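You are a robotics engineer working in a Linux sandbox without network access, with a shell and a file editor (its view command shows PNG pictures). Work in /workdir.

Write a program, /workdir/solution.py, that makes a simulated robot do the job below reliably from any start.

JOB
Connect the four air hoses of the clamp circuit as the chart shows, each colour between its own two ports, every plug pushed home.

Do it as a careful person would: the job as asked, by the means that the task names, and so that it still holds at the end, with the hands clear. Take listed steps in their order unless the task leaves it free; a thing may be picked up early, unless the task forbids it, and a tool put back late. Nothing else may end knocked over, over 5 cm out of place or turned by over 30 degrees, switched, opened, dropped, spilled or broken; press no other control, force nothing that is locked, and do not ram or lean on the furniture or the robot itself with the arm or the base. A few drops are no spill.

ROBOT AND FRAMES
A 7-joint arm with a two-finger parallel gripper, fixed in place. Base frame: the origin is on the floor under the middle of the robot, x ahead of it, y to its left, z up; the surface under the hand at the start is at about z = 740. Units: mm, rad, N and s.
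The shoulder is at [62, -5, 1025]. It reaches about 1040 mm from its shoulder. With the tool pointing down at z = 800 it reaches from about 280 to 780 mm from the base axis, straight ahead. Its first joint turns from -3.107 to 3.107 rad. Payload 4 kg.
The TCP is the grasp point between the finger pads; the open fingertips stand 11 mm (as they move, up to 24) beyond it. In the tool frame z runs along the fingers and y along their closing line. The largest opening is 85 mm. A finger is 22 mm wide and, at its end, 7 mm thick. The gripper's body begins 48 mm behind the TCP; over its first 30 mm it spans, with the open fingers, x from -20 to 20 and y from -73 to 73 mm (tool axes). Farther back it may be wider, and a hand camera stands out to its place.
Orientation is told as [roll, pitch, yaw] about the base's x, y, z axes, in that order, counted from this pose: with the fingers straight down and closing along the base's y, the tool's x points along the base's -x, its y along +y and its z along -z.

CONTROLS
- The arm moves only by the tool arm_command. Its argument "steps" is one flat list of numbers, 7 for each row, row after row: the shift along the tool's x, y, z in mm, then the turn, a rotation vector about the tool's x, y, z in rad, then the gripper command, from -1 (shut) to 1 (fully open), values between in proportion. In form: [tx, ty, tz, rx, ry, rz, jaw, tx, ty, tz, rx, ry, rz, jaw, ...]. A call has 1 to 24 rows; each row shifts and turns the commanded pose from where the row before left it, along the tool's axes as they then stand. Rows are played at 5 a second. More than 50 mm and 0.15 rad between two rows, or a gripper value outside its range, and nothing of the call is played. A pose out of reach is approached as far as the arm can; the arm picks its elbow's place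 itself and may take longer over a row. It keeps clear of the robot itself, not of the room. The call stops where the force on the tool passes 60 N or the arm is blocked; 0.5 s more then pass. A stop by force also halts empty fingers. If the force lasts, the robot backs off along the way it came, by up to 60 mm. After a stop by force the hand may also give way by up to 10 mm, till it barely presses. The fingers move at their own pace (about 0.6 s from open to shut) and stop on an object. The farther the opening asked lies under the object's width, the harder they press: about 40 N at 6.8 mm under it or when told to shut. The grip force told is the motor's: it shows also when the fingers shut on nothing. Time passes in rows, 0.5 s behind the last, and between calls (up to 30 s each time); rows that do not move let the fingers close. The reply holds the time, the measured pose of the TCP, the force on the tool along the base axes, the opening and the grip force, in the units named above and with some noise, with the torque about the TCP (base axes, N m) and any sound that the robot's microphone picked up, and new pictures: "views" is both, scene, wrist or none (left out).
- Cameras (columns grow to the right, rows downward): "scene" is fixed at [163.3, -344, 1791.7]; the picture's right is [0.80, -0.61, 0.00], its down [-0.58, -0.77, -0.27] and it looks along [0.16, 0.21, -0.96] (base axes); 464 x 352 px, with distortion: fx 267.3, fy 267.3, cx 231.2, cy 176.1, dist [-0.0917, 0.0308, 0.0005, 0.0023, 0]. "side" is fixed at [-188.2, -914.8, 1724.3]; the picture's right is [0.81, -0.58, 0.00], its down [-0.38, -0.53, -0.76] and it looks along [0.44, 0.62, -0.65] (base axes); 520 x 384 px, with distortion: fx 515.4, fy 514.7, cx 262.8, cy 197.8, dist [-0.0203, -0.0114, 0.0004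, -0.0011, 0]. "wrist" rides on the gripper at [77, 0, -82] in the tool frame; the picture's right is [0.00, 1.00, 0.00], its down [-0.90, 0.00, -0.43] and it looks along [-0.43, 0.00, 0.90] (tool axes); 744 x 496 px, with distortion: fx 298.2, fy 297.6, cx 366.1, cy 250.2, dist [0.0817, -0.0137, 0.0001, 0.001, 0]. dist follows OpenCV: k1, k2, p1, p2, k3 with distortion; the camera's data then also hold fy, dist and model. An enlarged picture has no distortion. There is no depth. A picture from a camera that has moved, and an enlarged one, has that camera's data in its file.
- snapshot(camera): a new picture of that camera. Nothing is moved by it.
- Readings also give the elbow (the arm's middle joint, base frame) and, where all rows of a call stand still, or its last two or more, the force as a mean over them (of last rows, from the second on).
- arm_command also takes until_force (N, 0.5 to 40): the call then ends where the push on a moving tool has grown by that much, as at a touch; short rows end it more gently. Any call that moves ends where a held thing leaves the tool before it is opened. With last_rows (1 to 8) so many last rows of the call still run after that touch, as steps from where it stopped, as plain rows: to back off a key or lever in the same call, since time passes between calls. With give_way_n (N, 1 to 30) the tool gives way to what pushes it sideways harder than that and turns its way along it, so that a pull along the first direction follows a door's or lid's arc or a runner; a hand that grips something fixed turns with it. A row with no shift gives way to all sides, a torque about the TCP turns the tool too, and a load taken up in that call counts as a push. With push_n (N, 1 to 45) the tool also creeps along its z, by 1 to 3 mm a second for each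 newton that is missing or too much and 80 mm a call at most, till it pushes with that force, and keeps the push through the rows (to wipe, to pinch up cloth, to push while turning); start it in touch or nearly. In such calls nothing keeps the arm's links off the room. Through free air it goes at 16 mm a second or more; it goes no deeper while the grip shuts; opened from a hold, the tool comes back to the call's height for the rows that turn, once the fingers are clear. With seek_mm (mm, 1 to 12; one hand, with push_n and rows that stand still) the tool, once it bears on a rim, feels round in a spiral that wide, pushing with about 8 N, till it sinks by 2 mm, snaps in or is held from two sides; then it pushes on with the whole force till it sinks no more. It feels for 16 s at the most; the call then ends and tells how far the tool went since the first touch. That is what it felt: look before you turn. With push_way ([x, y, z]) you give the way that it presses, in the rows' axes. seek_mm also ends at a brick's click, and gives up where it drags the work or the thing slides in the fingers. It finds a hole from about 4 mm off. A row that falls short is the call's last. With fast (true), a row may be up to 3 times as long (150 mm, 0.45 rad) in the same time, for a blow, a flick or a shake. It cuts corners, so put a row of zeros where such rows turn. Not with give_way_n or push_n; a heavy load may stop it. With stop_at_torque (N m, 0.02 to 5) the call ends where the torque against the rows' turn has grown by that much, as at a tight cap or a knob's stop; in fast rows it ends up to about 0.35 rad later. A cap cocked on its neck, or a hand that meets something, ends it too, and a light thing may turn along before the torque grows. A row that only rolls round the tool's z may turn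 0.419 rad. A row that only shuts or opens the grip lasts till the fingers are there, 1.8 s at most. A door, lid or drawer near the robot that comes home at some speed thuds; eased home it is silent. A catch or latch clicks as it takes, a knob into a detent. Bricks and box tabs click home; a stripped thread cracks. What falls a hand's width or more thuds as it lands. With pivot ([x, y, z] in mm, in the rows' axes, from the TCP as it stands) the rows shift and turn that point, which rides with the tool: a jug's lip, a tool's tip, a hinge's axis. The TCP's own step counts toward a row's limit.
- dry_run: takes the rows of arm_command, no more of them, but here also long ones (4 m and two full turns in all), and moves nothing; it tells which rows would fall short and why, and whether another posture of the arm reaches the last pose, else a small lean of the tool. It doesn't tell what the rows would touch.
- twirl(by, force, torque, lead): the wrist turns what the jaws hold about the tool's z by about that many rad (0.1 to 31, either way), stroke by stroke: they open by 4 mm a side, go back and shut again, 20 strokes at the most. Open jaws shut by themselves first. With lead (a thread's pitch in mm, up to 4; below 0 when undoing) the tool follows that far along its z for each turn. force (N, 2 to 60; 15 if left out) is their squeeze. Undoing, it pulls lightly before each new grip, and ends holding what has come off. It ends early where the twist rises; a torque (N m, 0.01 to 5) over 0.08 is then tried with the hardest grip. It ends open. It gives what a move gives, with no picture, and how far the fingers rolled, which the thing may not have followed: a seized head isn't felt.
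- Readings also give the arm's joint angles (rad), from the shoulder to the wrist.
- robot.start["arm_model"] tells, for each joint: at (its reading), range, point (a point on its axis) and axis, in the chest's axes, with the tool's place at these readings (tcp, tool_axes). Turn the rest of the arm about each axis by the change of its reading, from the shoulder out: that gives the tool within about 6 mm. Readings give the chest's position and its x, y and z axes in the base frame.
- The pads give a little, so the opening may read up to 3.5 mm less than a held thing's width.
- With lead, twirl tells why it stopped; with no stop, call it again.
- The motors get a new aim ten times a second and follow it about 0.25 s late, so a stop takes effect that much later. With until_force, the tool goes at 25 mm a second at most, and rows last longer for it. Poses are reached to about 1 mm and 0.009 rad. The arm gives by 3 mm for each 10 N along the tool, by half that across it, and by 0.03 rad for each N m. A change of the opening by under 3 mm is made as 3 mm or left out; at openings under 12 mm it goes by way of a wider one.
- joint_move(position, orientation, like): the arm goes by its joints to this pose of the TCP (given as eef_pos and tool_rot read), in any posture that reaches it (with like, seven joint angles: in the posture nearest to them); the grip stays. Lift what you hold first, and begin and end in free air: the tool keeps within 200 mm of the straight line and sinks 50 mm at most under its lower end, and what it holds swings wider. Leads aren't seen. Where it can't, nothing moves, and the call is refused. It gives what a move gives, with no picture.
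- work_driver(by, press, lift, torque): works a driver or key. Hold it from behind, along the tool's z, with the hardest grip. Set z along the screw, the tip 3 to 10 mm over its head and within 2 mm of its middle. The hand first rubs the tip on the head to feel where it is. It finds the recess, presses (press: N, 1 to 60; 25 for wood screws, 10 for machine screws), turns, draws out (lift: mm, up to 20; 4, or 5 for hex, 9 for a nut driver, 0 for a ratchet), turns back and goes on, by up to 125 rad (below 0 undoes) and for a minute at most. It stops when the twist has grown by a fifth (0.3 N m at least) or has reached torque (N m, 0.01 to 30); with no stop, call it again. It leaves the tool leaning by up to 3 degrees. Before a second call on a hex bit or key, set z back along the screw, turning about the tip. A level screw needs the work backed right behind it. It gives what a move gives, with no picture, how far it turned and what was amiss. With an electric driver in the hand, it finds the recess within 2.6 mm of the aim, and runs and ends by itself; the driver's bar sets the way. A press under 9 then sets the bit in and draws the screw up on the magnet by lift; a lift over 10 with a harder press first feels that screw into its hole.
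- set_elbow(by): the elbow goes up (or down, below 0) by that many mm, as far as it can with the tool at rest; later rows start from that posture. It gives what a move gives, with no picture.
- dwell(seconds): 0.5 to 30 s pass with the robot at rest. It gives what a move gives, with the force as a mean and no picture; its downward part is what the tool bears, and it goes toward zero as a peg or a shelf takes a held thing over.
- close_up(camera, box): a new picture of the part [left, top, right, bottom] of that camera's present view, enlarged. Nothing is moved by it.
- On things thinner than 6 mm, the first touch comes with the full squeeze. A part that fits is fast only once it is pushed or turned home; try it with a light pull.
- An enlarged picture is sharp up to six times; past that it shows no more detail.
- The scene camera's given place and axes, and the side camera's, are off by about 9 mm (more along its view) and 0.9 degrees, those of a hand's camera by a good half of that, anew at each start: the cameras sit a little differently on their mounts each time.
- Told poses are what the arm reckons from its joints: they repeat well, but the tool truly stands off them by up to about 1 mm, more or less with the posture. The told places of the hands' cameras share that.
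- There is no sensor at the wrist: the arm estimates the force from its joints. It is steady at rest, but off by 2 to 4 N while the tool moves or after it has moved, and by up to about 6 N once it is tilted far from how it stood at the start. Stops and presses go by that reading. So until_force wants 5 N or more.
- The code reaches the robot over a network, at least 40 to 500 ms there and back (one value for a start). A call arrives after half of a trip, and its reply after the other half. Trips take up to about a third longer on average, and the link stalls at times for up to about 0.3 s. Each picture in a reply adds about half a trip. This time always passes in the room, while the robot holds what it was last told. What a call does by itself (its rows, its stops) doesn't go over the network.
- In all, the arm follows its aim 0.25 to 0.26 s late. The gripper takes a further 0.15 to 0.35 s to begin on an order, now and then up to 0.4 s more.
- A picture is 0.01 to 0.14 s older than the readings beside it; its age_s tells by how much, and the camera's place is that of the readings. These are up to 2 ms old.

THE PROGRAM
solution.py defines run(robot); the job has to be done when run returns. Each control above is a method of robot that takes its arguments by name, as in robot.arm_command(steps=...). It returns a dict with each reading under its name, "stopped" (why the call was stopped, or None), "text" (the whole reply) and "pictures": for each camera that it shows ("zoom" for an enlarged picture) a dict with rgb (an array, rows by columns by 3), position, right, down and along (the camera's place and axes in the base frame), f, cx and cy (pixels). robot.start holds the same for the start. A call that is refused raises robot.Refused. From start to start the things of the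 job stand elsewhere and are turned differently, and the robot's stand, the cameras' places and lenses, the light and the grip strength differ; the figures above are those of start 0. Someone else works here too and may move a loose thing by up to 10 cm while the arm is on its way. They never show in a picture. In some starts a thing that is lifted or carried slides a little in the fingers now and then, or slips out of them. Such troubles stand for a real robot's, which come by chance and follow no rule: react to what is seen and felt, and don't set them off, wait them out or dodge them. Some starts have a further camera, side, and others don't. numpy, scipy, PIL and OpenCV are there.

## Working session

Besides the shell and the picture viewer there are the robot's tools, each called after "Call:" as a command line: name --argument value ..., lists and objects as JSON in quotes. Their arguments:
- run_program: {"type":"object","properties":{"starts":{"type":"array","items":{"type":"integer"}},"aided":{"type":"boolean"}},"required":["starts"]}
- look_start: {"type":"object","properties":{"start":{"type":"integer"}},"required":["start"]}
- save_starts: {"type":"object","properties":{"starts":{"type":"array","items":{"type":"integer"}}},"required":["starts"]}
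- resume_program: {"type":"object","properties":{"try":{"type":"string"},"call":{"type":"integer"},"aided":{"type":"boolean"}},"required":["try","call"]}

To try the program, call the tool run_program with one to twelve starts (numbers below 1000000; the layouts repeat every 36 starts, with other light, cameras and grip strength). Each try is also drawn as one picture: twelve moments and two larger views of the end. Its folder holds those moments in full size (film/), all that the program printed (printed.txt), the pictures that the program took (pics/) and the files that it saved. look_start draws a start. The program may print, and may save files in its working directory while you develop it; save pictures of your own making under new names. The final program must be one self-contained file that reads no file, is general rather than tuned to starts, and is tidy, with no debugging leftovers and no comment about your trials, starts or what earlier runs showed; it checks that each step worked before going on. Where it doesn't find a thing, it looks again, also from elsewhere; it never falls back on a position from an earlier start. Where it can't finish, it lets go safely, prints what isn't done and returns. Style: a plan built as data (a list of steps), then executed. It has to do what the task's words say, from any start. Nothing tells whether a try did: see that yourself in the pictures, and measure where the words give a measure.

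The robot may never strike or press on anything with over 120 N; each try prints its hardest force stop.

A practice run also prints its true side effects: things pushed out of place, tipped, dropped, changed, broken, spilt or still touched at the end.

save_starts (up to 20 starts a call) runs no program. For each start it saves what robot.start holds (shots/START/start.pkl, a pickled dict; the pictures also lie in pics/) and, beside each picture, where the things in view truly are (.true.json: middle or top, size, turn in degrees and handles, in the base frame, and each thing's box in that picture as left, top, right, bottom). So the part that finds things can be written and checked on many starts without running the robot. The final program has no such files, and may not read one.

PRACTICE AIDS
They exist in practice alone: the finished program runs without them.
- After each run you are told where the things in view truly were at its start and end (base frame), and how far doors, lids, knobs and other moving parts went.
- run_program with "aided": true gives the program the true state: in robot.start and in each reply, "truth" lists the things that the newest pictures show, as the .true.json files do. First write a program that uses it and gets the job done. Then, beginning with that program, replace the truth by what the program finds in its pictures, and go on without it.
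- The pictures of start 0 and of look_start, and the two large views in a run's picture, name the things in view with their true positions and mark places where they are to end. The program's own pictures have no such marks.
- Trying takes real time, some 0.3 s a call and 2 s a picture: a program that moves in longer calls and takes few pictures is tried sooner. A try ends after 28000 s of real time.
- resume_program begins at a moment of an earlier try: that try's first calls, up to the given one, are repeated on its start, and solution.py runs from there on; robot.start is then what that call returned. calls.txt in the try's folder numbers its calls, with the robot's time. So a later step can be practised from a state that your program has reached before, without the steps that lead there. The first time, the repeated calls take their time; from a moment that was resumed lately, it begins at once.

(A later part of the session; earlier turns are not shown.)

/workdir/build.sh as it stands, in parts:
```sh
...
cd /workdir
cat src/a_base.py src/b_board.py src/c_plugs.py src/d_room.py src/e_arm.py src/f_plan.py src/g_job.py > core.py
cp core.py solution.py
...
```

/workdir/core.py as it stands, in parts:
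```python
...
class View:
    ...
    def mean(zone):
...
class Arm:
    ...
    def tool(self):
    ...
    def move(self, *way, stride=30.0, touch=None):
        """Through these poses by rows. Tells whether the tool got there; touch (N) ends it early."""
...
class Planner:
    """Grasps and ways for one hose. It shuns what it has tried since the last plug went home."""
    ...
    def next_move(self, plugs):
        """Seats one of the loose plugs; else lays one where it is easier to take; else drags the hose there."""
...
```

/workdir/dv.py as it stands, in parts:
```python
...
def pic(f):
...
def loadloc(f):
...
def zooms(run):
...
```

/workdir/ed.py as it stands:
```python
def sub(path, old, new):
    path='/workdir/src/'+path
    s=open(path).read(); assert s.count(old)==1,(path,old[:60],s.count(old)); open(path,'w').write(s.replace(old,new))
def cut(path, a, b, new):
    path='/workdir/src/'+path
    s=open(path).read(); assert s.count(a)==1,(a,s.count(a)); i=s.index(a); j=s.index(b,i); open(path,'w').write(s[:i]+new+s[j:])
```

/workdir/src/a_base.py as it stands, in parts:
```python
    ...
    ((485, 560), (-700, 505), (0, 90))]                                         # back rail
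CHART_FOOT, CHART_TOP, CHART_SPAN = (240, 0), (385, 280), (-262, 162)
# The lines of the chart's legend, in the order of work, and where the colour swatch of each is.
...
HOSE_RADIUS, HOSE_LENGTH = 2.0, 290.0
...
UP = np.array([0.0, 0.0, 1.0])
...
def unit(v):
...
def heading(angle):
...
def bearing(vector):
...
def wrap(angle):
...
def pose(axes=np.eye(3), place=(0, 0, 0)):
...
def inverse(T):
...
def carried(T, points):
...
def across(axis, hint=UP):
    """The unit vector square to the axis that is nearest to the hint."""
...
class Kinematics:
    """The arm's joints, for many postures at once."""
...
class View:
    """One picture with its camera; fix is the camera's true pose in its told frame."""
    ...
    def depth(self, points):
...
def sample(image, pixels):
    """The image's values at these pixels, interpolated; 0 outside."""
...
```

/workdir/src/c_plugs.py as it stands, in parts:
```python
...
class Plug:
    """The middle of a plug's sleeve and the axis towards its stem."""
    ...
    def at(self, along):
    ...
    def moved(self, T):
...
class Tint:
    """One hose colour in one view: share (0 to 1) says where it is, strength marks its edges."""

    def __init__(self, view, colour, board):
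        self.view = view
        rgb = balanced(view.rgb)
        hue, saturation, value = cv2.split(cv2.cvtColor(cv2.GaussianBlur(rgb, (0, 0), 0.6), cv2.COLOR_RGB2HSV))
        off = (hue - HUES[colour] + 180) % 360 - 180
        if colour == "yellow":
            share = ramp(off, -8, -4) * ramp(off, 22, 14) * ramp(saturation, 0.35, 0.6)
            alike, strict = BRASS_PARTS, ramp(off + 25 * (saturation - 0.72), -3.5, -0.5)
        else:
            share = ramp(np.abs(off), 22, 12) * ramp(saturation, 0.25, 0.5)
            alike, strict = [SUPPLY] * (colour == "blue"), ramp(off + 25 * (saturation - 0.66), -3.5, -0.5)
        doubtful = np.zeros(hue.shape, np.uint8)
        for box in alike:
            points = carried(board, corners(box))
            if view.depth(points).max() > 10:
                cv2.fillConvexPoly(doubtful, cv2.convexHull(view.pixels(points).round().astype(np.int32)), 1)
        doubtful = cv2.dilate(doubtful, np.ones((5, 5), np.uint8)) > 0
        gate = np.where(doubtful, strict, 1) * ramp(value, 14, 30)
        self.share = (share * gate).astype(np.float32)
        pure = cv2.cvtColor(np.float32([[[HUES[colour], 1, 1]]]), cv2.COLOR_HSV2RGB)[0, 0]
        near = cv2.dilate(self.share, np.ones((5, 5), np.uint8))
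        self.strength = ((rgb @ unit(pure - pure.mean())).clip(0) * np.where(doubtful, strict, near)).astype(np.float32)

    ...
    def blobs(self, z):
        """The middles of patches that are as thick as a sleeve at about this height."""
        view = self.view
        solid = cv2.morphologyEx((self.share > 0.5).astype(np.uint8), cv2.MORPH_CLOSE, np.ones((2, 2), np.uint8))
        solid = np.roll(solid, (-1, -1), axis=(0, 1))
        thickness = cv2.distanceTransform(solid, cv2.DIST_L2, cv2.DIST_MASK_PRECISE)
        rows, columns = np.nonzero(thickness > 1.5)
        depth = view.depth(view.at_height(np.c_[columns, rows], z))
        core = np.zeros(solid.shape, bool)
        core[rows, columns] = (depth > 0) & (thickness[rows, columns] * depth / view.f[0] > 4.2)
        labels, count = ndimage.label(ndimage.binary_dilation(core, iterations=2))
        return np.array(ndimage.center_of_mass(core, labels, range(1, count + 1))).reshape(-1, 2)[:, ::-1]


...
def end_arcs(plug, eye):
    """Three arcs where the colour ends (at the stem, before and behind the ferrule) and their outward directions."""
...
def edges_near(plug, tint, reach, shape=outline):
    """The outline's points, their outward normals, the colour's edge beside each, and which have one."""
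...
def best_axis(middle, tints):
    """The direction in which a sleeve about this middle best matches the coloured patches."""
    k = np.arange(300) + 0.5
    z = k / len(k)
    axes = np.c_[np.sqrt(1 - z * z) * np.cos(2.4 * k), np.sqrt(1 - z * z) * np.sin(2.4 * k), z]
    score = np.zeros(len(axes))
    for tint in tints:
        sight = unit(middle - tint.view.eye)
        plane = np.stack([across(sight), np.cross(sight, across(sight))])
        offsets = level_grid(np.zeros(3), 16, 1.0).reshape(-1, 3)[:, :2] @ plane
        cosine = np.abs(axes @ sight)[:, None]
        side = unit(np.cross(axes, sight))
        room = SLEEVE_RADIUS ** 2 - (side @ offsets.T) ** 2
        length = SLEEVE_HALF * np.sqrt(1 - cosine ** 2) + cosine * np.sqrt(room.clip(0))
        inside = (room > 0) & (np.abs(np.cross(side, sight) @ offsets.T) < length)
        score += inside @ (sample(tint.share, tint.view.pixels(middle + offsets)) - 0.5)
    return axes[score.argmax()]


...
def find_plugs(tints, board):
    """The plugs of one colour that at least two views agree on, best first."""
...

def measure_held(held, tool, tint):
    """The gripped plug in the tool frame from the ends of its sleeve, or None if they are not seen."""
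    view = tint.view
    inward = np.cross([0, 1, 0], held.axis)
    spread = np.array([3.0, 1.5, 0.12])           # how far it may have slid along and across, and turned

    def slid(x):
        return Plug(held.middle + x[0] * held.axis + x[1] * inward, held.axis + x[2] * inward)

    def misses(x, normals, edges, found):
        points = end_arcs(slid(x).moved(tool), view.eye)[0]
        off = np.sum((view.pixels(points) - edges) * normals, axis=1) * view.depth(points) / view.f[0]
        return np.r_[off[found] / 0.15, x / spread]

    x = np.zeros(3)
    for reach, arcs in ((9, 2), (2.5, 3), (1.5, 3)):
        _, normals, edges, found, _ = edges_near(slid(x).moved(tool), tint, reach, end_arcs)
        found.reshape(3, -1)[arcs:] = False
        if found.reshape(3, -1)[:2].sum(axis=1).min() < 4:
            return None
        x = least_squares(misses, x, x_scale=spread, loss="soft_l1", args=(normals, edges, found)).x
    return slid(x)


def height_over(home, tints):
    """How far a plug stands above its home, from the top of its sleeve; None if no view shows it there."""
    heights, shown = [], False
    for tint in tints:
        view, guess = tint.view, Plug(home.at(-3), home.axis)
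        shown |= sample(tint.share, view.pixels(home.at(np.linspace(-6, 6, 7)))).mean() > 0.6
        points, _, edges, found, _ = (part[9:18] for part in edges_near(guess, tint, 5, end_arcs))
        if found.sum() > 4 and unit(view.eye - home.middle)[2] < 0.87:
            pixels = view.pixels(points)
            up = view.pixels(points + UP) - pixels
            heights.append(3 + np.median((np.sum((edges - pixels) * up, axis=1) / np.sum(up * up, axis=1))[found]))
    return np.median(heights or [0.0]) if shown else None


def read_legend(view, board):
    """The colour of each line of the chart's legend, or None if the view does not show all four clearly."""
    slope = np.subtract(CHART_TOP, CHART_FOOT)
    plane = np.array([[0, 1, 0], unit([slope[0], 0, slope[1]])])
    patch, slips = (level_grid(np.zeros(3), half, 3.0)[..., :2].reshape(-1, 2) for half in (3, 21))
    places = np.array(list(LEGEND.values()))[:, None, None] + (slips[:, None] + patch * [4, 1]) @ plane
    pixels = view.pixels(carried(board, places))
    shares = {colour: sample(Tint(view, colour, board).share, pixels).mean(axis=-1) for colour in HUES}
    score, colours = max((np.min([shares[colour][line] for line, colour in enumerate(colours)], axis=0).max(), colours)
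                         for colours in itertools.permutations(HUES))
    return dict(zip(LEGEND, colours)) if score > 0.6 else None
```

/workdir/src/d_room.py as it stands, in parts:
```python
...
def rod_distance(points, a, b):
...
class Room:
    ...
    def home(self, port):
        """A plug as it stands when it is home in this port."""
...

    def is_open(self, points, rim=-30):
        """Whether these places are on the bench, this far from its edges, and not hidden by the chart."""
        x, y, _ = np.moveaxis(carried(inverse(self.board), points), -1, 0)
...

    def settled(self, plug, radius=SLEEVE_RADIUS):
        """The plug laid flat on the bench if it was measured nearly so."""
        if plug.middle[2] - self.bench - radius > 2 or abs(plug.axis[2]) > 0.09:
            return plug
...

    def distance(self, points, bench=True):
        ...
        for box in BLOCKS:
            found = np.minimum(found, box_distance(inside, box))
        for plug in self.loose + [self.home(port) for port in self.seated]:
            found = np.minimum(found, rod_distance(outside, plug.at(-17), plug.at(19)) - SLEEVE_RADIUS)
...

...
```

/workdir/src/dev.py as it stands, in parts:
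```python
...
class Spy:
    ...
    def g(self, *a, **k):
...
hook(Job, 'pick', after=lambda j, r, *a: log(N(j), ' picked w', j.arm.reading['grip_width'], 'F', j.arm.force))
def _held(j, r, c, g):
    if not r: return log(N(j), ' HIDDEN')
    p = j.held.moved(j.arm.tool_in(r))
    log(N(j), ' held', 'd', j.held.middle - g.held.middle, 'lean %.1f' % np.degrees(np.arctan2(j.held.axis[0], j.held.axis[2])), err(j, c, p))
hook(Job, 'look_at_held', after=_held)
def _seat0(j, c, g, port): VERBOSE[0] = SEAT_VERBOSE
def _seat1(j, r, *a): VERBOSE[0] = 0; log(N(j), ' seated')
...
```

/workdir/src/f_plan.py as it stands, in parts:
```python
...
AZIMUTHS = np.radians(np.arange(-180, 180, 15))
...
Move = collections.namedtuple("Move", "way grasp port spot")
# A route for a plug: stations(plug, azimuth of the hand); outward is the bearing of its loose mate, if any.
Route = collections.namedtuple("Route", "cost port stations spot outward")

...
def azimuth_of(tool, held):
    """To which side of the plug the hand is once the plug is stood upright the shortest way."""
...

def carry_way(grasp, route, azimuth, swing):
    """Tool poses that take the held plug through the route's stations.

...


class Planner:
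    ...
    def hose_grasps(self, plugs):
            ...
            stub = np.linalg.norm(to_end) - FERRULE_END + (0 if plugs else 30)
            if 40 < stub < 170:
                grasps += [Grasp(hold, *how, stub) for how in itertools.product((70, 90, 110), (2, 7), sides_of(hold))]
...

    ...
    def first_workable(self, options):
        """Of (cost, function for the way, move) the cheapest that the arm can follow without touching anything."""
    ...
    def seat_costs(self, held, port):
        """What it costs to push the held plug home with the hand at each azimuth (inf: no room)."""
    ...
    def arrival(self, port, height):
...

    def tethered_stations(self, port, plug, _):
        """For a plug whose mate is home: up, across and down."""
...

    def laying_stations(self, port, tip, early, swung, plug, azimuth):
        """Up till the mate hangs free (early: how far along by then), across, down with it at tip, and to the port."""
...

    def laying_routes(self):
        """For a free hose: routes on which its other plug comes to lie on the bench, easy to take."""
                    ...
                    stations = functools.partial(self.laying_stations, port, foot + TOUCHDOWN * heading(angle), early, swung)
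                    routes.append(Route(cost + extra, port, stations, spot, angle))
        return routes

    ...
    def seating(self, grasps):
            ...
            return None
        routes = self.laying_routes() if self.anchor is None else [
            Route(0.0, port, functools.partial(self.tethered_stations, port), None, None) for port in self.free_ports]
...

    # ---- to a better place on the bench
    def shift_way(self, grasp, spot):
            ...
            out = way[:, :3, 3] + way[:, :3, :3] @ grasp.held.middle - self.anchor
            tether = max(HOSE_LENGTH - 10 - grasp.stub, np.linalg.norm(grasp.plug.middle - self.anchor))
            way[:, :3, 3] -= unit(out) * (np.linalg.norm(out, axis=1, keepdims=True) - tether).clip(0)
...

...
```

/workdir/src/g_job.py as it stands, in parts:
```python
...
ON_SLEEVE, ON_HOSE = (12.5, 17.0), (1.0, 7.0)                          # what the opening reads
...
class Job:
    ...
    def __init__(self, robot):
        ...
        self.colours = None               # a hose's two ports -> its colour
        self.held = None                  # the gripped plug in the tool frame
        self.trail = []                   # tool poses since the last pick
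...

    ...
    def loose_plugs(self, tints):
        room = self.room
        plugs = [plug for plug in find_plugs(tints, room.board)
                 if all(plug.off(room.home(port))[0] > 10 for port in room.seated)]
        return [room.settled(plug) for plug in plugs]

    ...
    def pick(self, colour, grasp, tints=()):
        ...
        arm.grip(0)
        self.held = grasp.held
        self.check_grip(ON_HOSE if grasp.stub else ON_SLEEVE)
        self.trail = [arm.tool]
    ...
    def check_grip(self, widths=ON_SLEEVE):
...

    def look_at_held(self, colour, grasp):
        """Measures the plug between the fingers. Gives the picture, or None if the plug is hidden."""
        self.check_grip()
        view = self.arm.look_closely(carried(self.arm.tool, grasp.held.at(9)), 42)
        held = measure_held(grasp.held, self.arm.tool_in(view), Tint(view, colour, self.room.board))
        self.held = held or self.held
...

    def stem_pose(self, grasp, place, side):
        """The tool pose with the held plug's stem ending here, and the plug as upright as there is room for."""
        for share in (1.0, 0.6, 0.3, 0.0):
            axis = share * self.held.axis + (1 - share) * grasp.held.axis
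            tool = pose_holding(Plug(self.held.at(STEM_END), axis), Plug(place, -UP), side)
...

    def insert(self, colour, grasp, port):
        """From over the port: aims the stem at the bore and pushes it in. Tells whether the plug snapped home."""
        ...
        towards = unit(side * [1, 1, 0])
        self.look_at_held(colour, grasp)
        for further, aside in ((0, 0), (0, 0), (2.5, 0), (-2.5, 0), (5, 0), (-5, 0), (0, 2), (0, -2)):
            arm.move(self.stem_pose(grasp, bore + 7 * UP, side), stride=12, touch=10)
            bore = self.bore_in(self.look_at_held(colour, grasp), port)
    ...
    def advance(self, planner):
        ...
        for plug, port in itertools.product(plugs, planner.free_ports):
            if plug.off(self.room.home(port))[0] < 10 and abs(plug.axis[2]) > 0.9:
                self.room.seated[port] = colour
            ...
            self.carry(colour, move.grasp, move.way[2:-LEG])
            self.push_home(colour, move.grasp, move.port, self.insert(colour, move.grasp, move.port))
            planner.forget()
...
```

```bash
cd /workdir && python3 - <<'E'
from ed import *
cut('c_plugs.py','def measure_held(','def read_legend(','''def measure_held(held, tool, tint):
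    """The gripped plug in the tool frame from the ends of its sleeve, or None if they are not seen."""
    view, expected = tint.view, held.moved(tool)
    inward = np.cross([0, 1, 0], held.axis)
    spread = np.array([3.0, 1.0, 0.1])            # how far it may have slid along and across, and turned
    _, normals, edges, found, _ = edges_near(expected, tint, 7, end_arcs)
    usable = found.reshape(3, -1).sum(axis=1) >= 4
    if usable[0]:                                 # colour beside the front edge is a hose that crosses it
        steps = np.array([[[aside, -back] for back in range(4)] for aside in (-9.5, 9.5)])
        ways = np.array([normals[4, ::-1] * [-1, 1], normals[4]]) * view.f[0] / view.depth(expected.middle)
        usable[0] = sample(tint.share, np.median(edges[:9][found[:9]], axis=0) + steps @ ways).max() < 0.5

    def slid(x):
        return Plug(held.middle + x[0] * held.axis + x[1] * inward, held.axis + x[2] * inward)

    def offsets(x, which):
        points = end_arcs(slid(x).moved(tool), view.eye)[0]
        return (np.sum((view.pixels(points) - edges) * normals, axis=1) * view.depth(points) / view.f[0])[which]

    def misses(x, which):
        off = offsets(x, which) / 0.15
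        return np.r_[np.sign(off) * np.sqrt(2 * np.log1p(off * off / 2)), x / spread]

    best, least = None, 30.0
    for arcs in np.array([[1, 1, 1], [0, 1, 1], [1, 1, 0], [0, 1, 0]], bool):
        if usable[arcs].all():
            guess = [np.median(offsets(np.zeros(3), found & np.repeat([False, True, False], 9))), 0, 0]
            fit = least_squares(misses, guess, x_scale=spread, args=(found & np.repeat(arcs, 9),))
            cost = np.sum(fit.fun[-3:] ** 2) + 3 * np.median(fit.fun[:-3] ** 2) * arcs.sum() + 9 * np.sum(~arcs)
            if cost < least:
                best, least = slid(fit.x), cost
    return best


def height_over(home, tints):
    """How far a plug stands above its home, from the top of its sleeve; None if it is not there."""
    heights, covers = [], []
    for tint in tints:
        view = tint.view
        front = across(home.axis, unit(view.eye - home.middle))
        flank = home.at(np.linspace(-10, 6, 9))[:, None] + np.outer(np.arange(-5, 6), np.cross(home.axis, front))
        covers.append(sample(tint.share, view.pixels(flank + 5 * front)).mean())
        points, _, edges, found, _ = (part[9:18] for part in edges_near(home.moved(pose(place=3 * UP)), tint, 5, end_arcs))
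        if found.sum() > 4 and unit(view.eye - home.middle)[2] < 0.87:
            pixels = view.pixels(points)
            up = view.pixels(points + UP) - pixels
            heights.append(3 + np.median((np.sum((edges - pixels) * up, axis=1) / np.sum(up * up, axis=1))[found]))
    return np.quantile(heights or [0.0], 0.5, method="lower") if np.mean(sorted(covers)[-2:]) > 0.5 else None


''')
# bridging
sub('c_plugs.py','''    """One hose colour in one view: share (0 to 1) says where it is, strength marks its edges."""''',
'''    """One hose colour in one view.

    share (0 to 1) says where it is, body also where other hoses cross it, and strength marks its edges."""''')
sub('c_plugs.py','''        pure = cv2.cvtColor(''','''        other = cv2.dilate(((saturation > 0.4) & (np.abs(off) > 30)).astype(np.uint8), np.ones((5, 5)))
        self.body = np.maximum(self.share, other * cv2.morphologyEx(self.share, cv2.MORPH_CLOSE, np.ones((13, 13))))
        pure = cv2.cvtColor(''')
sub('c_plugs.py','solid = cv2.morphologyEx((self.share > 0.5)','solid = cv2.morphologyEx((self.body > 0.5)')
sub('c_plugs.py','score += inside @ (sample(tint.share,','score += inside @ (sample(tint.body,')
# room
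sub('a_base.py','CHART_FOOT, CHART_TOP,','''SUPPLY_LINE = np.array([(88, 120, 26), (120, 120, 24), (141, 128, 14), (162, 149, 6), (190, 190, 5),
                        (215, 210, 5), (245, 222, 5), (300, 229, 5), (485, 238, 5)], float)
CHART_FOOT, CHART_TOP,''')
sub('d_room.py','''        for plug in self.loose + [''','''        for a, b in itertools.pairwise(SUPPLY_LINE):
            found = np.minimum(found, rod_distance(inside, a, b) - 5)
        for plug in self.loose + [''')
sub('d_room.py','if plug.middle[2] - self.bench - radius > 2 or abs(plug.axis[2]) > 0.09:','if plug.middle[2] - self.bench - radius > 1.2 or abs(plug.axis[2]) > 0.2:')
# winding
sub('f_plan.py','''# A route for a plug: stations(plug, azimuth of the hand); outward is the bearing of its loose mate, if any.
Route = collections.namedtuple("Route", "cost port stations spot outward")''','''# A route for a plug: stations(plug, azimuth of the hand); where its mate will lie, if that is loose; the
# bearing of the mate from the port; and how far that bearing turns on the way, if the mate is home.
Route = collections.namedtuple("Route", "cost port stations spot outward sweep")''')
cut('f_plan.py','    def tethered_stations(','    def laying_stations(','''    def tethered_stations(self, port, halfway, plug, _):
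        """For a plug whose mate is home: up, across and down."""
        bench = self.room.bench
        return [(np.r_[plug.middle[:2], max(bench + 130, plug.middle[2] + 55)], 0.3, 0),
                (np.r_[halfway[:2], bench + 190], 0.8, 0.5), *self.arrival(port, 110)]

    def tethered_routes(self, plug):
        """For a plug whose mate is home: routes that pass the mate on either side."""
        port, = self.free_ports
        first, last = self.anchor - plug.middle, self.anchor - self.room.ports[port]
        routes = []
        for sweep in both_ways(bearing(last) - bearing(first)):
            radius = max(70, np.cos(sweep / 2) * np.linalg.norm([first[:2], last[:2]], axis=1).mean())
            halfway = self.anchor - radius * heading(bearing(first) + sweep / 2)
            stations = functools.partial(self.tethered_stations, port, halfway)
            routes.append(Route(0.3 * max(0, abs(sweep) - np.pi), port, stations, None, bearing(last), sweep))
        return routes

''')
sub('f_plan.py','port, stations, spot, angle))','port, stations, spot, angle, None))')
cut('f_plan.py','        routes = self.laying_routes() if','    # ---- to a better place','''        routes = self.laying_routes() if self.anchor is None else self.tethered_routes(grasps[0].plug)
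        options, known = [], {}
        for grasp, route in itertools.product(grasps[:14], routes):
            key = (route.port, *grasp.held.middle)
            if key not in known:
                known[key] = self.seat_costs(grasp.held, route.port)
            start = azimuth_of(grasp.tool, grasp.held)
            for azimuth, cost in zip(AZIMUTHS, known[key] + grasp.cost + route.cost):
                for swing in both_ways(azimuth - start):
                    wound = abs(winding(route, start, swing))
                    if np.isfinite(cost) and wound < 3.3:
                        options.append((cost + 0.15 * abs(swing) + 0.5 * max(0, wound - 1.2),
                                        functools.partial(carry_way, grasp, route, azimuth, swing),
                                        Move(None, grasp, route.port, route.spot)))
        return self.first_workable(options)

''')
sub('f_plan.py','def carry_way(','''def both_ways(angle):
    """The turns, of up to 4 rad, that come to this angle."""
    short = wrap(angle)
    return [way for way in (short, short - np.copysign(2 * np.pi, short)) if abs(way) < 4]


def winding(route, azimuth, swing):
    """How far the hose ends up wound round a hand that starts at this azimuth; at 0 it falls away from it."""
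    if route.sweep is None:
        return wrap(route.outward - azimuth - swing - np.pi)
    return wrap(route.outward - route.sweep - azimuth - np.pi) + route.sweep - swing


def carry_way(''')
sub('f_plan.py','tether = max(HOSE_LENGTH - 10 - grasp.stub,','tether = max(HOSE_LENGTH - 20 - 1.2 * grasp.stub,')
sub('f_plan.py','            if 40 < stub < 170:','            if 40 < stub < (170 if anchor is None else 130):')
# job
sub('g_job.py','''        self.held = grasp.held
        self.check_grip(ON_HOSE''','''        short = (goal[:3, 3] - arm.tool[:3, 3]) @ goal[:3, :3]
        self.held = self.taken = Plug(grasp.held.middle + short * [1, 0, 1], grasp.held.axis)
        self.check_grip(ON_HOSE''')
sub('g_job.py','''        self.held = None                  # the gripped plug in the tool frame''','''        self.taken = self.held = None     # the gripped plug in the tool frame, when taken and when last seen''')
sub('g_job.py','''    def look_at_held(self, colour, grasp):''','''    def look_at_held(self, colour):''')
sub('g_job.py','grasp.held.at(9)), 42)','self.taken.at(9)), 42)')
sub('g_job.py','measure_held(grasp.held,','measure_held(self.taken,')
s=open('src/g_job.py').read().replace('self.look_at_held(colour, grasp)','self.look_at_held(colour)').replace('self.stem_pose(grasp, ','self.stem_pose(').replace('def stem_pose(self, grasp, ','def stem_pose(self, ').replace('(1 - share) * grasp.held.axis','(1 - share) * self.taken.axis').replace('def insert(self, colour, grasp, port)','def insert(self, colour, port)').replace('self.insert(colour, move.grasp, move.port)','self.insert(colour, move.port)').replace('''            self.held = grasp.held
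''','''            self.taken = self.held = grasp.held
''')
open('src/g_job.py','w').write(s)
sub('dev.py','def _held(j, r, c, g):','def _held(j, r, c):')
sub('dev.py',"j.held.middle - g.held.middle,","j.held.middle - j.taken.middle, 'taken', np.round(j.taken.middle, 2).tolist(),")
sub('dev.py','def _seat0(j, c, g, port)','def _seat0(j, c, port)')
E
./build.sh dev; cat > t26.py <<'E'
# regression of find_plugs on recorded locates + planner timing
from dv import *
import time,sys
np.set_printoptions(precision=1)
for run in sys.argv[1:]:
    z=zooms(run); s=int(run.split('start')[1]); st=pickle.load(open(f'shots/{s%36}/start.pkl','rb')); J=Kinematics(st)
    for f in sorted(glob.glob(f'runs/{run}/loc*.pkl')):
        d=loadloc(f); n=int(f[-7:-4]); room=d['room']; c=d['colour']
        ks=[k for k in z if k<=n][-3:]
        P=[room.settled(p) for p in find_plugs([Tint(View(pic(z[k]),d['fix']),c,room.board) for k in ks],room.board)]
        P=[p for p in P if all(p.off(room.home(q))[0]>10 for q in room.seated)]
        dif=[min((p.off(o) for p in P),default=(99,9)) for o in d['plugs']]
        if len(P)!=len(d['plugs']) or any(a>2.5 or b>.2 for a,b in dif): print(run,n,c,len(P),len(d['plugs']),np.array(dif).ravel(),[carried(inverse(room.board),p.middle) for p in P])
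E
time python3 t26.py 019_start12 019_start19 019_start2 018_start1
```

```text
019_start12 754 red 2 1 [0. 0.] [array([43.6, -0.6, 51.4]), array([   1.3, -109.8,   60.2])]
019_start12 787 red 2 1 [0.4 0.1] [array([ 43.6, -12.3,  50.3]), array([  -0.4, -109. ,   56.3])]
019_start19 564 red 2 0 [] [array([-51.3, 223.2,   7.5]), array([ 29. , 205.5,   7.5])]
real	0m36.274s
user	1m2.666s
sys	0m0.603s
```

```bash
cd /workdir && python3 - <<'E'
from ed import *
sub('g_job.py','''        plugs = [plug for plug in find_plugs(tints, room.board)
                 if all(plug.off(room.home(port))[0] > 10 for port in room.seated)]
        return [room.settled(plug) for plug in plugs]''','''        return [room.settled(plug) for plug in find_plugs(tints, room.board)
                if not any(room.stands_in(plug, port) for port in room.seated)]''')
sub('g_job.py','if plug.off(self.room.home(port))[0] < 10 and abs(plug.axis[2]) > 0.9:','if self.room.stands_in(plug, port) and abs(plug.axis[2]) > 0.9:')
sub('d_room.py','''    def is_open(self''','''    def stands_in(self, plug, port):
        return rod_distance(plug.middle, *self.home(port).at([-10, 15])) < 8

    def is_open(self''')
E
./build.sh dev; cat > t27.py <<'E'
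from dv import *
import time,sys
np.set_printoptions(precision=0)
C={'yellow':('OUT','PUSH'),'blue':('AIR','P'),'green':('B','PULL'),'red':('A','IN')}
def BP(room,p):
    q=p.moved(inverse(room.board)); return f"{q.middle} h{np.degrees(bearing(q.axis)):.0f}"
for run in sys.argv[1:]:
    s=int(run.split('start')[1]); st=pickle.load(open(f'shots/{s%36}/start.pkl','rb')); J=Kinematics(st)
    for f in sorted(glob.glob(f'runs/{run}/loc*.pkl')):
        d=loadloc(f); n=int(f[-7:-4]); room=d['room']; c=d['colour']; pl=Planner(room,J,c,C[c])
        if pl.anchor is None or not d['plugs']: continue
        t=time.time()
        try: m=pl.next_move(d['plugs'])
        except Trouble as e: print(run,n,c,BP(room,d['plugs'][0]),e); continue
        w=''
        if m.port:
            P=m.way[:,:3,3]+m.way[:,:3,:3]@m.grasp.held.middle
            az=np.unwrap([azimuth_of(T,m.grasp.held) for T in m.way]); b=np.unwrap([bearing(pl.anchor-p) for p in P]); phi=b-az-np.pi; phi-=phi[0]-wrap(phi[0])
            w='%s az %.0f phi %s'%(m.port,np.degrees(bearing(room.board[:3,:3].T@-m.way[-1,:3,2])),np.degrees(phi[9:-5:3]))
        print(run[4:],n,c[0],BP(room,m.grasp.plug),'stub %.0f lean %.0f'%(m.grasp.stub,np.degrees(np.arctan2(m.grasp.held.axis[0],m.grasp.held.axis[2]))),w or 'SHIFT '+BP(room,m.spot),'%.1fs'%(time.time()-t))
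E
python3 t27.py 019_start12 019_start2 018_start18 019_start0
```

```text
start12 68 y [-106. -291.   10.] h-154 stub 0 lean 45 PUSH az -60 phi [24. 26. 71. 98. 98. 98.] 1.1s
start12 82 y [-106. -291.    8.] h-154 stub 0 lean 45 PUSH az -60 phi [23. 26. 71. 98. 98. 98.] 0.7s
start12 184 b [ -0. 280.   8.] h127 stub 0 lean 55 P az 120 phi [-33.   1.  79. 135. 144. 144.] 0.6s
start12 317 b [-54.  75.  47.] h-69 stub 108 lean 110 SHIFT [-105.   30.    8.] h-60 3.1s
start12 335 b [-50.  40.  77.] h-53 stub 96 lean 90 SHIFT [ 60. 280.   8.] h120 3.1s
start12 358 b [ 84. 227.  28.] h122 stub 57 lean 70 SHIFT [ 60. 280.   8.] h120 2.8s
start12 378 b [ 85. 234.  20.] h90 stub 52 lean 90 SHIFT [ 60. 280.   8.] h120 3.7s
start12 399 b [ 43. 303.   8.] h59 stub 0 lean 55 P az 30 phi [  21.    1.  -72. -121. -126. -126.] 0.6s
019_start12 508 green [156.  52.   8.] h79 it lies where it cannot be taken
start12 517 g [164. -42.  73.] h137 stub 122 lean 70 SHIFT [185.  30.   8.] h90 2.0s
start12 537 g [146.  -1.  13.] h84 stub 44 lean 70 SHIFT [185.  30.   8.] h60 2.3s
start12 557 g [166. 105.   9.] h78 stub 0 lean 55 PULL az -135 phi [-26.  13.  10.  36.  52.  52.] 0.4s
start12 665 r [-120. -244.    8.] h-177 stub 0 lean 35 A az 0 phi [45. 24. 67. 76. 65. 65.] 0.9s
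start12 737 r [ 39.  -1. 104.] h-158 stub 83 lean 70 SHIFT [-105. -240.    8.] h150 2.2s
start12 754 r [ 24. -33.  75.] h162 stub 83 lean 70 SHIFT [-105. -240.    8.] h150 1.8s
start12 770 r [ 40. -47. 111.] h106 stub 113 lean 70 SHIFT [-105. -105.    8.] h90 2.4s
start12 787 r [  7. -28.  74.] h104 stub 76 lean 90 SHIFT [-105. -240.    8.] h150 1.7s
start12 810 r [ -67. -274.   13.] h171 stub 49 lean 70 SHIFT [-105. -240.    8.] h150 3.1s
start12 833 r [ -67. -266.   14.] h159 stub 52 lean 70 SHIFT [-105. -240.    8.] h150 4.1s
start12 854 r [-131. -184.    8.] h141 stub 0 lean 90 SHIFT [-105. -240.    8.] h150 1.2s
start12 877 r [-108. -243.    8.] h148 stub 0 lean 35 A az 0 phi [83. 53. 82. 79. 65. 65.] 0.9s
start2 67 y [ -28. -180.   43.] h123 stub 129 lean 70 SHIFT [185. -15.   8.] h120 1.5s
start2 90 y [167. -35.   7.] h112 stub 0 lean 35 OUT az 90 phi [-75. -23.  50. 116. 128. 128.] 0.9s
start2 239 b [-156.  261.   10.] h161 stub 0 lean 45 P az 120 phi [-21.  12.  82. 133. 144. 144.] 1.2s
start2 325 g [ 191. -336.    8.] h-81 stub 0 lean 35 B az -45 phi [ 28.  44. 108. 140. 142. 142.] 0.9s
start2 436 r [-116. -232.    9.] h-167 stub 0 lean 45 A az 60 phi [33. -0. 26. 21.  5.  5.] 1.0s
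start2 596 r [-113. -224.   11.] h-130 stub 0 lean 45 A az 90 phi [ -5. -35.  -7. -10. -25. -25.] 1.3s
start18 101 y [ -23. -314.   10.] h-61 stub 0 lean 45 PUSH az -90 phi [-38.  -2.  65. 117. 128. 128.] 1.2s
start18 223 b [-117.  238.    8.] h166 stub 0 lean 35 P az 105 phi [-29.  13.  89. 146. 159. 159.] 0.8s
start18 323 g [ 123. -369.    8.] h-107 stub 0 lean 35 B az 30 phi [30. 18. 65. 75. 67. 67.] 0.9s
start18 419 r [-111. -224.    8.] h-176 stub 0 lean 90 SHIFT [-105. -240.    8.] h150 1.5s
start18 446 r [-106. -238.    8.] h169 stub 0 lean 90 SHIFT [-105. -240.    8.] h150 1.8s
start18 474 r [-107. -238.    8.] h172 stub 0 lean 90 SHIFT [-105. -240.    8.] h150 1.8s
start18 504 r [-77. -68.   8.] h84 stub 0 lean 90 SHIFT [-105.  -15.    8.] h60 1.2s
start18 535 r [-105. -105.    8.] h97 stub 0 lean 45 A az 90 phi [ 81.  54.  10. -21. -25. -25.] 0.9s
start0 67 y [ -98. -305.    8.] h-109 stub 0 lean 55 PUSH az -75 phi [-16.   3.  64. 107. 113. 113.] 0.4s
start0 193 b [-64. 275.   8.] h143 stub 0 lean 45 P az -75 phi [-27.   3. -27. -34. -21. -21.] 0.6s
start0 283 g [ 177. -314.    8.] h-80 stub 0 lean 45 B az -135 phi [  28.    5.  -80. -128. -128. -128.] 0.7s
start0 371 r [-119.    7.    8.] h147 stub 0 lean 70 SHIFT [185.  30.   8.] h-90 1.2s
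start0 393 r [155.  97.  11.] h27 stub 0 lean 45 IN az 105 phi [ 26.  46. 104. 142. 140. 140.] 1.0s
```

Call:
run_program --starts '[3,4,5,7,8,9,10,11]' --aided true

```text
start 3: the program ran to its end; ended at 1347 s after 632 calls; force stops 4, the hardest at 81 N; side effects: none; picture: runs/020_start3/film.png
truly, at the start (base frame, mm): blue air hose middle [542.0, -474.0, 743.0]; blue hose plug middle [537.0, -367.0, 747.0], turned 75.0 degrees; blue hose plug middle [615.0, -396.0, 747.0], turned 67.0 degrees; red air hose middle [333.0, 203.0, 743.0]; red hose plug middle [257.0, 128.0, 747.0], turned 75.0 degrees; red hose plug middle [335.0, 97.0, 747.0], turned 69.0 degrees; yellow air hose middle [230.0, -445.0, 743.0]; yellow hose plug middle [252.0, -340.0, 747.0], turned -7.0 degrees; yellow hose plug middle [321.0, -388.0, 747.0], turned -13.0 degrees; green air hose middle [538.0, 249.0, 743.0]; green hose plug middle [496.0, 151.0, 747.0], turned 80.0 degrees; green hose plug middle [580.0, 151.0, 747.0], turned 110.0 degrees
truly, at the end (base frame, mm): blue air hose middle [407.0, -4.0, 831.0]; blue hose plug middle [400.0, 20.0, 813.0], turned -30.0 degrees; blue hose plug middle [388.0, -100.0, 810.0], turned 60.0 degrees; red air hose middle [430.0, -162.0, 844.0]; red hose plug middle [388.0, -210.0, 810.0], turned 75.0 degrees; red hose plug middle [452.0, -74.0, 810.0], turned 90.0 degrees; yellow air hose middle [422.0, -258.0, 884.0]; yellow hose plug middle [472.0, -200.0, 810.0], turned 166.0 degrees; yellow hose plug middle [388.0, -265.0, 810.0], turned -118.0 degrees; green air hose middle [485.0, -213.0, 846.0]; green hose plug middle [472.0, -295.0, 810.0], turned -104.0 degrees; green hose plug middle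 [452.0, -126.0, 810.0], turned -115.0 degrees
yellow hose: the plug is not seen where it was
yellow hose: the arm did not get where it was sent
red hose: the arm did not get where it was sent
blue hose: its plug is not in P
blue hose: it caught on something
blue hose: its plug is not in AIR
All four hoses are connected.

start 4: the program ran to its end; ended at 2710 s after 1213 calls; force stops 2, the hardest at 67 N; side effects: none; picture: runs/020_start4/film.png
truly, at the start (base frame, mm): blue air hose middle [107.0, -769.0, 743.0]; blue hose plug middle [185.0, -697.0, 747.0], turned 25.0 degrees; blue hose plug middle [213.0, -776.0, 747.0], turned 16.0 degrees; red air hose middle [537.0, -91.0, 743.0]; red hose plug middle [439.0, -133.0, 747.0], turned 54.0 degrees; red hose plug middle [500.0, -191.0, 747.0], turned 47.0 degrees; yellow air hose middle [9.0, -635.0, 743.0]; yellow hose plug middle [75.0, -551.0, 747.0], turned 29.0 degrees; yellow hose plug middle [115.0, -625.0, 747.0], turned 17.0 degrees; green air hose middle [745.0, -261.0, 743.0]; green hose plug middle [647.0, -303.0, 747.0], turned 37.0 degrees; green hose plug middle [708.0, -361.0, 747.0], turned 66.0 degrees
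truly, at the end (base frame, mm): blue air hose middle [452.0, -369.0, 842.0]; blue hose plug middle [474.0, -304.0, 810.0], turned -46.0 degrees; blue hose plug middle [381.0, -380.0, 810.0], turned -134.0 degrees; red air hose middle [375.0, -431.0, 841.0]; red hose plug middle [303.0, -459.0, 810.0], turned 103.0 degrees; red hose plug middle [444.0, -407.0, 810.0], turned -46.0 degrees; yellow air hose middle [327.0, -518.0, 847.0]; yellow hose plug middle [369.0, -510.0, 810.0], turned 75.0 degrees; yellow hose plug middle [264.0, -497.0, 811.0], turned 149.0 degrees; green air hose middle [378.0, -507.0, 833.0]; green hose plug middle [302.0, -577.0, 810.0], turned 150.0 degrees; green hose plug middle [408.0, -444.0, 810.0], turned 130.0 degrees
yellow hose: the plug is not seen where it was
yellow hose: the arm did not get where it was sent
yellow hose: the arm did not get where it was sent
yellow hose: the arm did not get where it was sent
yellow hose: the arm did not get where it was sent
yellow hose: the arm did not get where it was sent
yellow hose: the arm did not get where it was sent
yellow hose: the arm did not get where it was sent
yellow hose: the arm did not get where it was sent
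yellow hose: the arm did not get where it was sent
yellow hose: the arm did not get where it was sent
yellow hose: the arm did not get where it was sent
yellow hose: the arm did not get where it was sent
yellow hose: the arm did not get where it was sent
yellow hose: the arm did not get where it was sent
yellow hose: the arm did not get where it was sent
yellow hose: the arm did not get where it was sent
yellow hose: the arm did not get where it was sent
blue hose: the arm did not get where it was sent
blue hose: the arm did not get where it was sent
blue hose: the arm did not get where it was sent
blue hose: the arm did not get where it was sent
blue hose: the arm did not get where it was sent
blue hose: the arm did not get where it was sent
blue hose: the arm did not get where it was sent
green hose: the stem did not find the bore
yellow hose: its plug is not in OUT
yellow hose: it caught on something
yellow hose: it caught on something
yellow hose: its plug is not in PUSH
yellow hose: it caught on something
yellow hose: it caught on something
yellow hose: it caught on something
yellow hose: it caught on something
All four hoses are connected.

start 5: the program ran to its end; ended at 1578 s after 651 calls; force stops 1, the hardest at 60 N; side effects: none; picture: runs/020_start5/film.png
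truly, at the start (base frame, mm): blue air hose middle [594.0, -403.0, 743.0]; blue hose plug middle [565.0, -300.0, 747.0], turned 87.0 degrees; blue hose plug middle [649.0, -312.0, 747.0], turned 79.0 degrees; red air hose middle [425.0, 431.0, 743.0]; red hose plug middle [385.0, 332.0, 747.0], turned 99.0 degrees; red hose plug middle [469.0, 334.0, 747.0], turned 92.0 degrees; yellow air hose middle [307.0, -359.0, 743.0]; yellow hose plug middle [325.0, -253.0, 747.0], turned 58.0 degrees; yellow hose plug middle [395.0, -299.0, 747.0], turned 46.0 degrees; green air hose middle [630.0, 402.0, 743.0]; green hose plug middle [580.0, 307.0, 747.0], turned 76.0 degrees; green hose plug middle [664.0, 301.0, 747.0], turned 105.0 degrees
truly, at the end (base frame, mm): blue air hose middle [482.0, 118.0, 850.0]; blue hose plug middle [450.0, 170.0, 811.0], turned -15.0 degrees; blue hose plug middle [438.0, 50.0, 810.0], turned -106.0 degrees; red air hose middle [486.0, 27.0, 838.0]; red hose plug middle [438.0, -60.0, 811.0], turned 104.0 degrees; red hose plug middle [501.0, 76.0, 812.0], turned 44.0 degrees; yellow air hose middle [457.0, -51.0, 864.0]; yellow hose plug middle [522.0, -50.0, 810.0], turned -144.0 degrees; yellow hose plug middle [438.0, -115.0, 810.0], turned -118.0 degrees; green air hose middle [516.0, -34.0, 833.0]; green hose plug middle [522.0, -145.0, 810.0], turned -149.0 degrees; green hose plug middle [501.0, 24.0, 812.0], turned -17.0 degrees
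All four hoses are connected.

start 7: the program ran to its end; ended at 6892 s after 2913 calls; force stops 0; side effects: none; picture: runs/020_start7/film.png
truly, at the start (base frame, mm): blue air hose middle [512.0, -489.0, 743.0]; blue hose plug middle [505.0, -382.0, 747.0], turned 76.0 degrees; blue hose plug middle [585.0, -410.0, 747.0], turned 67.0 degrees; red air hose middle [231.0, 281.0, 743.0]; red hose plug middle [254.0, 176.0, 747.0], turned -171.0 degrees; red hose plug middle [322.0, 225.0, 747.0], turned -169.0 degrees; yellow air hose middle [390.0, -460.0, 743.0]; yellow hose plug middle [367.0, -355.0, 747.0], turned 80.0 degrees; yellow hose plug middle [450.0, -372.0, 747.0], turned 67.0 degrees; green air hose middle [503.0, 312.0, 743.0]; green hose plug middle [450.0, 220.0, 747.0], turned 73.0 degrees; green hose plug middle [533.0, 210.0, 747.0], turned 103.0 degrees
truly, at the end (base frame, mm): blue air hose middle [357.0, -65.0, 797.0]; blue hose plug middle [389.0, -49.0, 812.0], turned -91.0 degrees; blue hose plug middle [325.0, -34.0, 750.0], turned 5.0 degrees; red air hose middle [450.0, -102.0, 857.0]; red hose plug middle [388.0, -160.0, 810.0], turned 77.0 degrees; red hose plug middle [452.0, -24.0, 810.0], turned -90.0 degrees; yellow air hose middle [338.0, -258.0, 781.0]; yellow hose plug middle [388.0, -215.0, 810.0], turned 107.0 degrees; yellow hose plug middle [279.0, -387.0, 749.0], turned -35.0 degrees; green air hose middle [493.0, -99.0, 793.0]; green hose plug middle [565.0, -129.0, 747.0], turned 7.0 degrees; green hose plug middle [452.0, -76.0, 810.0], turned 0.0 degrees
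se: the plug is not seen where it was
yellow hose: the plug is not seen where it was
blue hose: the plug is not seen where it was
blue hose: the plug is not seen where it was
blue hose: it lies where it cannot be taken
blue hose: it caught on something
blue hose: it caught on something
blue hose: it caught on something
blue hose: it is not between the fingers as it should be
green hose: the plug is not seen where it was
green hose: the plug is not seen where it was
green hose: the plug is not seen where it was
green hose: the plug is not seen where it was
green hose: the plug is not seen where it was
green hose: its plug is not in PULL
green hose: the plug is not seen where it was
green hose: the stem did not find the bore
green hose: it is not between the fingers as it should be
green hose: the stem did not find the bore
green hose: the stem did not find the bore
green hose: the plug is not seen where it was
red hose: the plug is not seen where it was
red hose: the plug is not seen where it was
red hose: the plug is not seen where it was
red hose: the plug is not seen where it was
red hose: the stem did not find the bore
red hose: the plug is not seen where it was
red hose: the plug is not seen where it was
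red hose: the plug is not seen where it was
yellow hose: the plug is not seen where it was
yellow hose: the plug is not seen where it was
yellow hose: the plug is not seen where it was
yellow hose: the plug is not seen where it was
yellow hose: the plug is not seen where it was
yellow hose: the plug is not seen where it was
yellow hose: the plug is not seen where it was
blue hose: it is not between the fingers as it should be
blue hose: it is not between the fingers as it should be
blue hose: it caught on something
blue hose: it caught on something
blue hose: it caught on something
blue hose: it caught on something
blue hose: it caught on something
blue hose: it is not between the fingers as it should be
green hose: the plug is not seen where it was
green hose: the plug is not seen where it was
green hose: the plug is not seen where it was
green hose: the stem did not find the bore
green hose: the stem did not find the bore
green hose: the plug is not seen where it was
green hose: the plug is not seen where it was
green hose: the plug is not seen where it was
red hose: the plug is not seen where it was
red hose: the plug is not seen where it was
Not done: the yellow hose is not connected; the blue hose is not connected; the green hose is not connected

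start 8: the program ran to its end; ended at 1515 s after 607 calls; force stops 0; side effects: none; picture: runs/020_start8/film.png
truly, at the start (base frame, mm): blue air hose middle [243.0, -774.0, 743.0]; blue hose plug middle [238.0, -667.0, 747.0], turned 75.0 degrees; blue hose plug middle [316.0, -696.0, 747.0], turned 66.0 degrees; red air hose middle [617.0, -177.0, 743.0]; red hose plug middle [511.0, -185.0, 747.0], turned 35.0 degrees; red hose plug middle [550.0, -259.0, 747.0], turned 29.0 degrees; yellow air hose middle [50.0, -692.0, 743.0]; yellow hose plug middle [86.0, -591.0, 747.0], turned 49.0 degrees; yellow hose plug middle [148.0, -648.0, 747.0], turned 36.0 degrees; green air hose middle [735.0, -188.0, 743.0]; green hose plug middle [629.0, -200.0, 747.0], turned -141.0 degrees; green hose plug middle [670.0, -273.0, 747.0], turned 45.0 degrees
truly, at the end (base frame, mm): blue air hose middle [438.0, -315.0, 826.0]; blue hose plug middle [474.0, -304.0, 810.0], turned 3.0 degrees; blue hose plug middle [381.0, -380.0, 810.0], turned -135.0 degrees; red air hose middle [406.0, -460.0, 831.0]; red hose plug middle [303.0, -458.0, 810.0], turned 134.0 degrees; red hose plug middle [444.0, -407.0, 810.0], turned 65.0 degrees; yellow air hose middle [332.0, -484.0, 826.0]; yellow hose plug middle [263.0, -497.0, 810.0], turned -118.0 degrees; yellow hose plug middle [369.0, -510.0, 810.0], turned -45.0 degrees; green air hose middle [337.0, -516.0, 833.0]; green hose plug middle [302.0, -577.0, 810.0], turned 116.0 degrees; green hose plug middle [407.0, -444.0, 810.0], turned -102.0 degrees
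yellow hose: the plug is not seen where it was
All four hoses are connected.

start 9: the program ran to its end; ended at 1160 s after 420 calls; force stops 0; side effects: none; picture: runs/020_start9/film.png
truly, at the start (base frame, mm): blue air hose middle [590.0, -470.0, 743.0]; blue hose plug middle [590.0, -363.0, 747.0], turned 72.0 degrees; blue hose plug middle [667.0, -396.0, 747.0], turned 64.0 degrees; red air hose middle [302.0, 204.0, 743.0]; red hose plug middle [304.0, 97.0, 747.0], turned 123.0 degrees; red hose plug middle [381.0, 132.0, 747.0], turned 116.0 degrees; yellow air hose middle [328.0, -494.0, 743.0]; yellow hose plug middle [346.0, -388.0, 747.0], turned 58.0 degrees; yellow hose plug middle [416.0, -433.0, 747.0], turned 46.0 degrees; green air hose middle [594.0, 210.0, 743.0]; green hose plug middle [512.0, 143.0, 747.0], turned 53.0 degrees; green hose plug middle [586.0, 104.0, 747.0], turned 82.0 degrees
truly, at the end (base frame, mm): blue air hose middle [466.0, -42.0, 820.0]; blue hose plug middle [450.0, 20.0, 810.0], turned 44.0 degrees; blue hose plug middle [438.0, -100.0, 810.0], turned 93.0 degrees; red air hose middle [493.0, -149.0, 824.0]; red hose plug middle [438.0, -210.0, 810.0], turned 106.0 degrees; red hose plug middle [502.0, -74.0, 810.0], turned 105.0 degrees; yellow air hose middle [482.0, -244.0, 812.0]; yellow hose plug middle [438.0, -265.0, 810.0], turned -134.0 degrees; yellow hose plug middle [522.0, -200.0, 811.0], turned 0.0 degrees; green air hose middle [520.0, -187.0, 827.0]; green hose plug middle [522.0, -295.0, 811.0], turned -179.0 degrees; green hose plug middle [502.0, -126.0, 810.0], turned -30.0 degrees
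All four hoses are connected.

start 10: the program ran to its end; ended at 1145 s after 458 calls; force stops 1, the hardest at 65 N; side effects: none; picture: runs/020_start10/film.png
truly, at the start (base frame, mm): blue air hose middle [640.0, -342.0, 743.0]; blue hose plug middle [571.0, -260.0, 747.0], turned 112.0 degrees; blue hose plug middle [652.0, -236.0, 747.0], turned 103.0 degrees; red air hose middle [391.0, 397.0, 743.0]; red hose plug middle [307.0, 330.0, 747.0], turned 68.0 degrees; red hose plug middle [381.0, 290.0, 747.0], turned 62.0 degrees; yellow air hose middle [415.0, -366.0, 743.0]; yellow hose plug middle [354.0, -278.0, 747.0], turned 103.0 degrees; yellow hose plug middle [436.0, -261.0, 747.0], turned 90.0 degrees; green air hose middle [516.0, 421.0, 743.0]; green hose plug middle [479.0, 321.0, 747.0], turned 83.0 degrees; green hose plug middle [563.0, 326.0, 747.0], turned 113.0 degrees
truly, at the end (base frame, mm): blue air hose middle [482.0, 120.0, 850.0]; blue hose plug middle [450.0, 170.0, 810.0], turned -16.0 degrees; blue hose plug middle [438.0, 50.0, 810.0], turned -89.0 degrees; red air hose middle [496.0, -8.0, 853.0]; red hose plug middle [438.0, -60.0, 810.0], turned 120.0 degrees; red hose plug middle [502.0, 77.0, 810.0], turned 64.0 degrees; yellow air hose middle [495.0, -138.0, 837.0]; yellow hose plug middle [438.0, -115.0, 810.0], turned -75.0 degrees; yellow hose plug middle [522.0, -50.0, 810.0], turned 29.0 degrees; green air hose middle [555.0, -45.0, 838.0]; green hose plug middle [502.0, 24.0, 810.0], turned -135.0 degrees; green hose plug middle [522.0, -145.0, 810.0], turned -76.0 degrees
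yellow hose: the arm did not get where it was sent
All four hoses are connected.

start 11: the program ran to its end; ended at 1210 s after 577 calls; force stops 0; side effects: none; picture: runs/020_start11/film.png
truly, at the start (base frame, mm): blue air hose middle [600.0, -509.0, 743.0]; blue hose plug middle [613.0, -403.0, 747.0], turned 65.0 degrees; blue hose plug middle [686.0, -445.0, 747.0], turned 56.0 degrees; red air hose middle [400.0, 227.0, 743.0]; red hose plug middle [366.0, 126.0, 747.0], turned 102.0 degrees; red hose plug middle [450.0, 133.0, 747.0], turned 95.0 degrees; yellow air hose middle [353.0, -457.0, 743.0]; yellow hose plug middle [297.0, -366.0, 747.0], turned 99.0 degrees; yellow hose plug middle [380.0, -354.0, 747.0], turned 87.0 degrees; green air hose middle [582.0, 216.0, 743.0]; green hose plug middle [512.0, 135.0, 747.0], turned 63.0 degrees; green hose plug middle [593.0, 110.0, 747.0], turned 92.0 degrees
truly, at the end (base frame, mm): blue air hose middle [489.0, -53.0, 875.0]; blue hose plug middle [450.0, 20.0, 810.0], turned -119.0 degrees; blue hose plug middle [438.0, -100.0, 810.0], turned -84.0 degrees; red air hose middle [447.0, -143.0, 834.0]; red hose plug middle [502.0, -74.0, 810.0], turned 146.0 degrees; red hose plug middle [438.0, -210.0, 810.0], turned 180.0 degrees; yellow air hose middle [504.0, -255.0, 827.0]; yellow hose plug middle [438.0, -265.0, 810.0], turned -88.0 degrees; yellow hose plug middle [522.0, -200.0, 810.0], turned -76.0 degrees; green air hose middle [530.0, -208.0, 825.0]; green hose plug middle [502.0, -126.0, 810.0], turned -137.0 degrees; green hose plug middle [522.0, -295.0, 813.0], turned 82.0 degrees
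yellow hose: the plug is not seen where it was
red hose: the plug is not seen where it was
All four hoses are connected.
```

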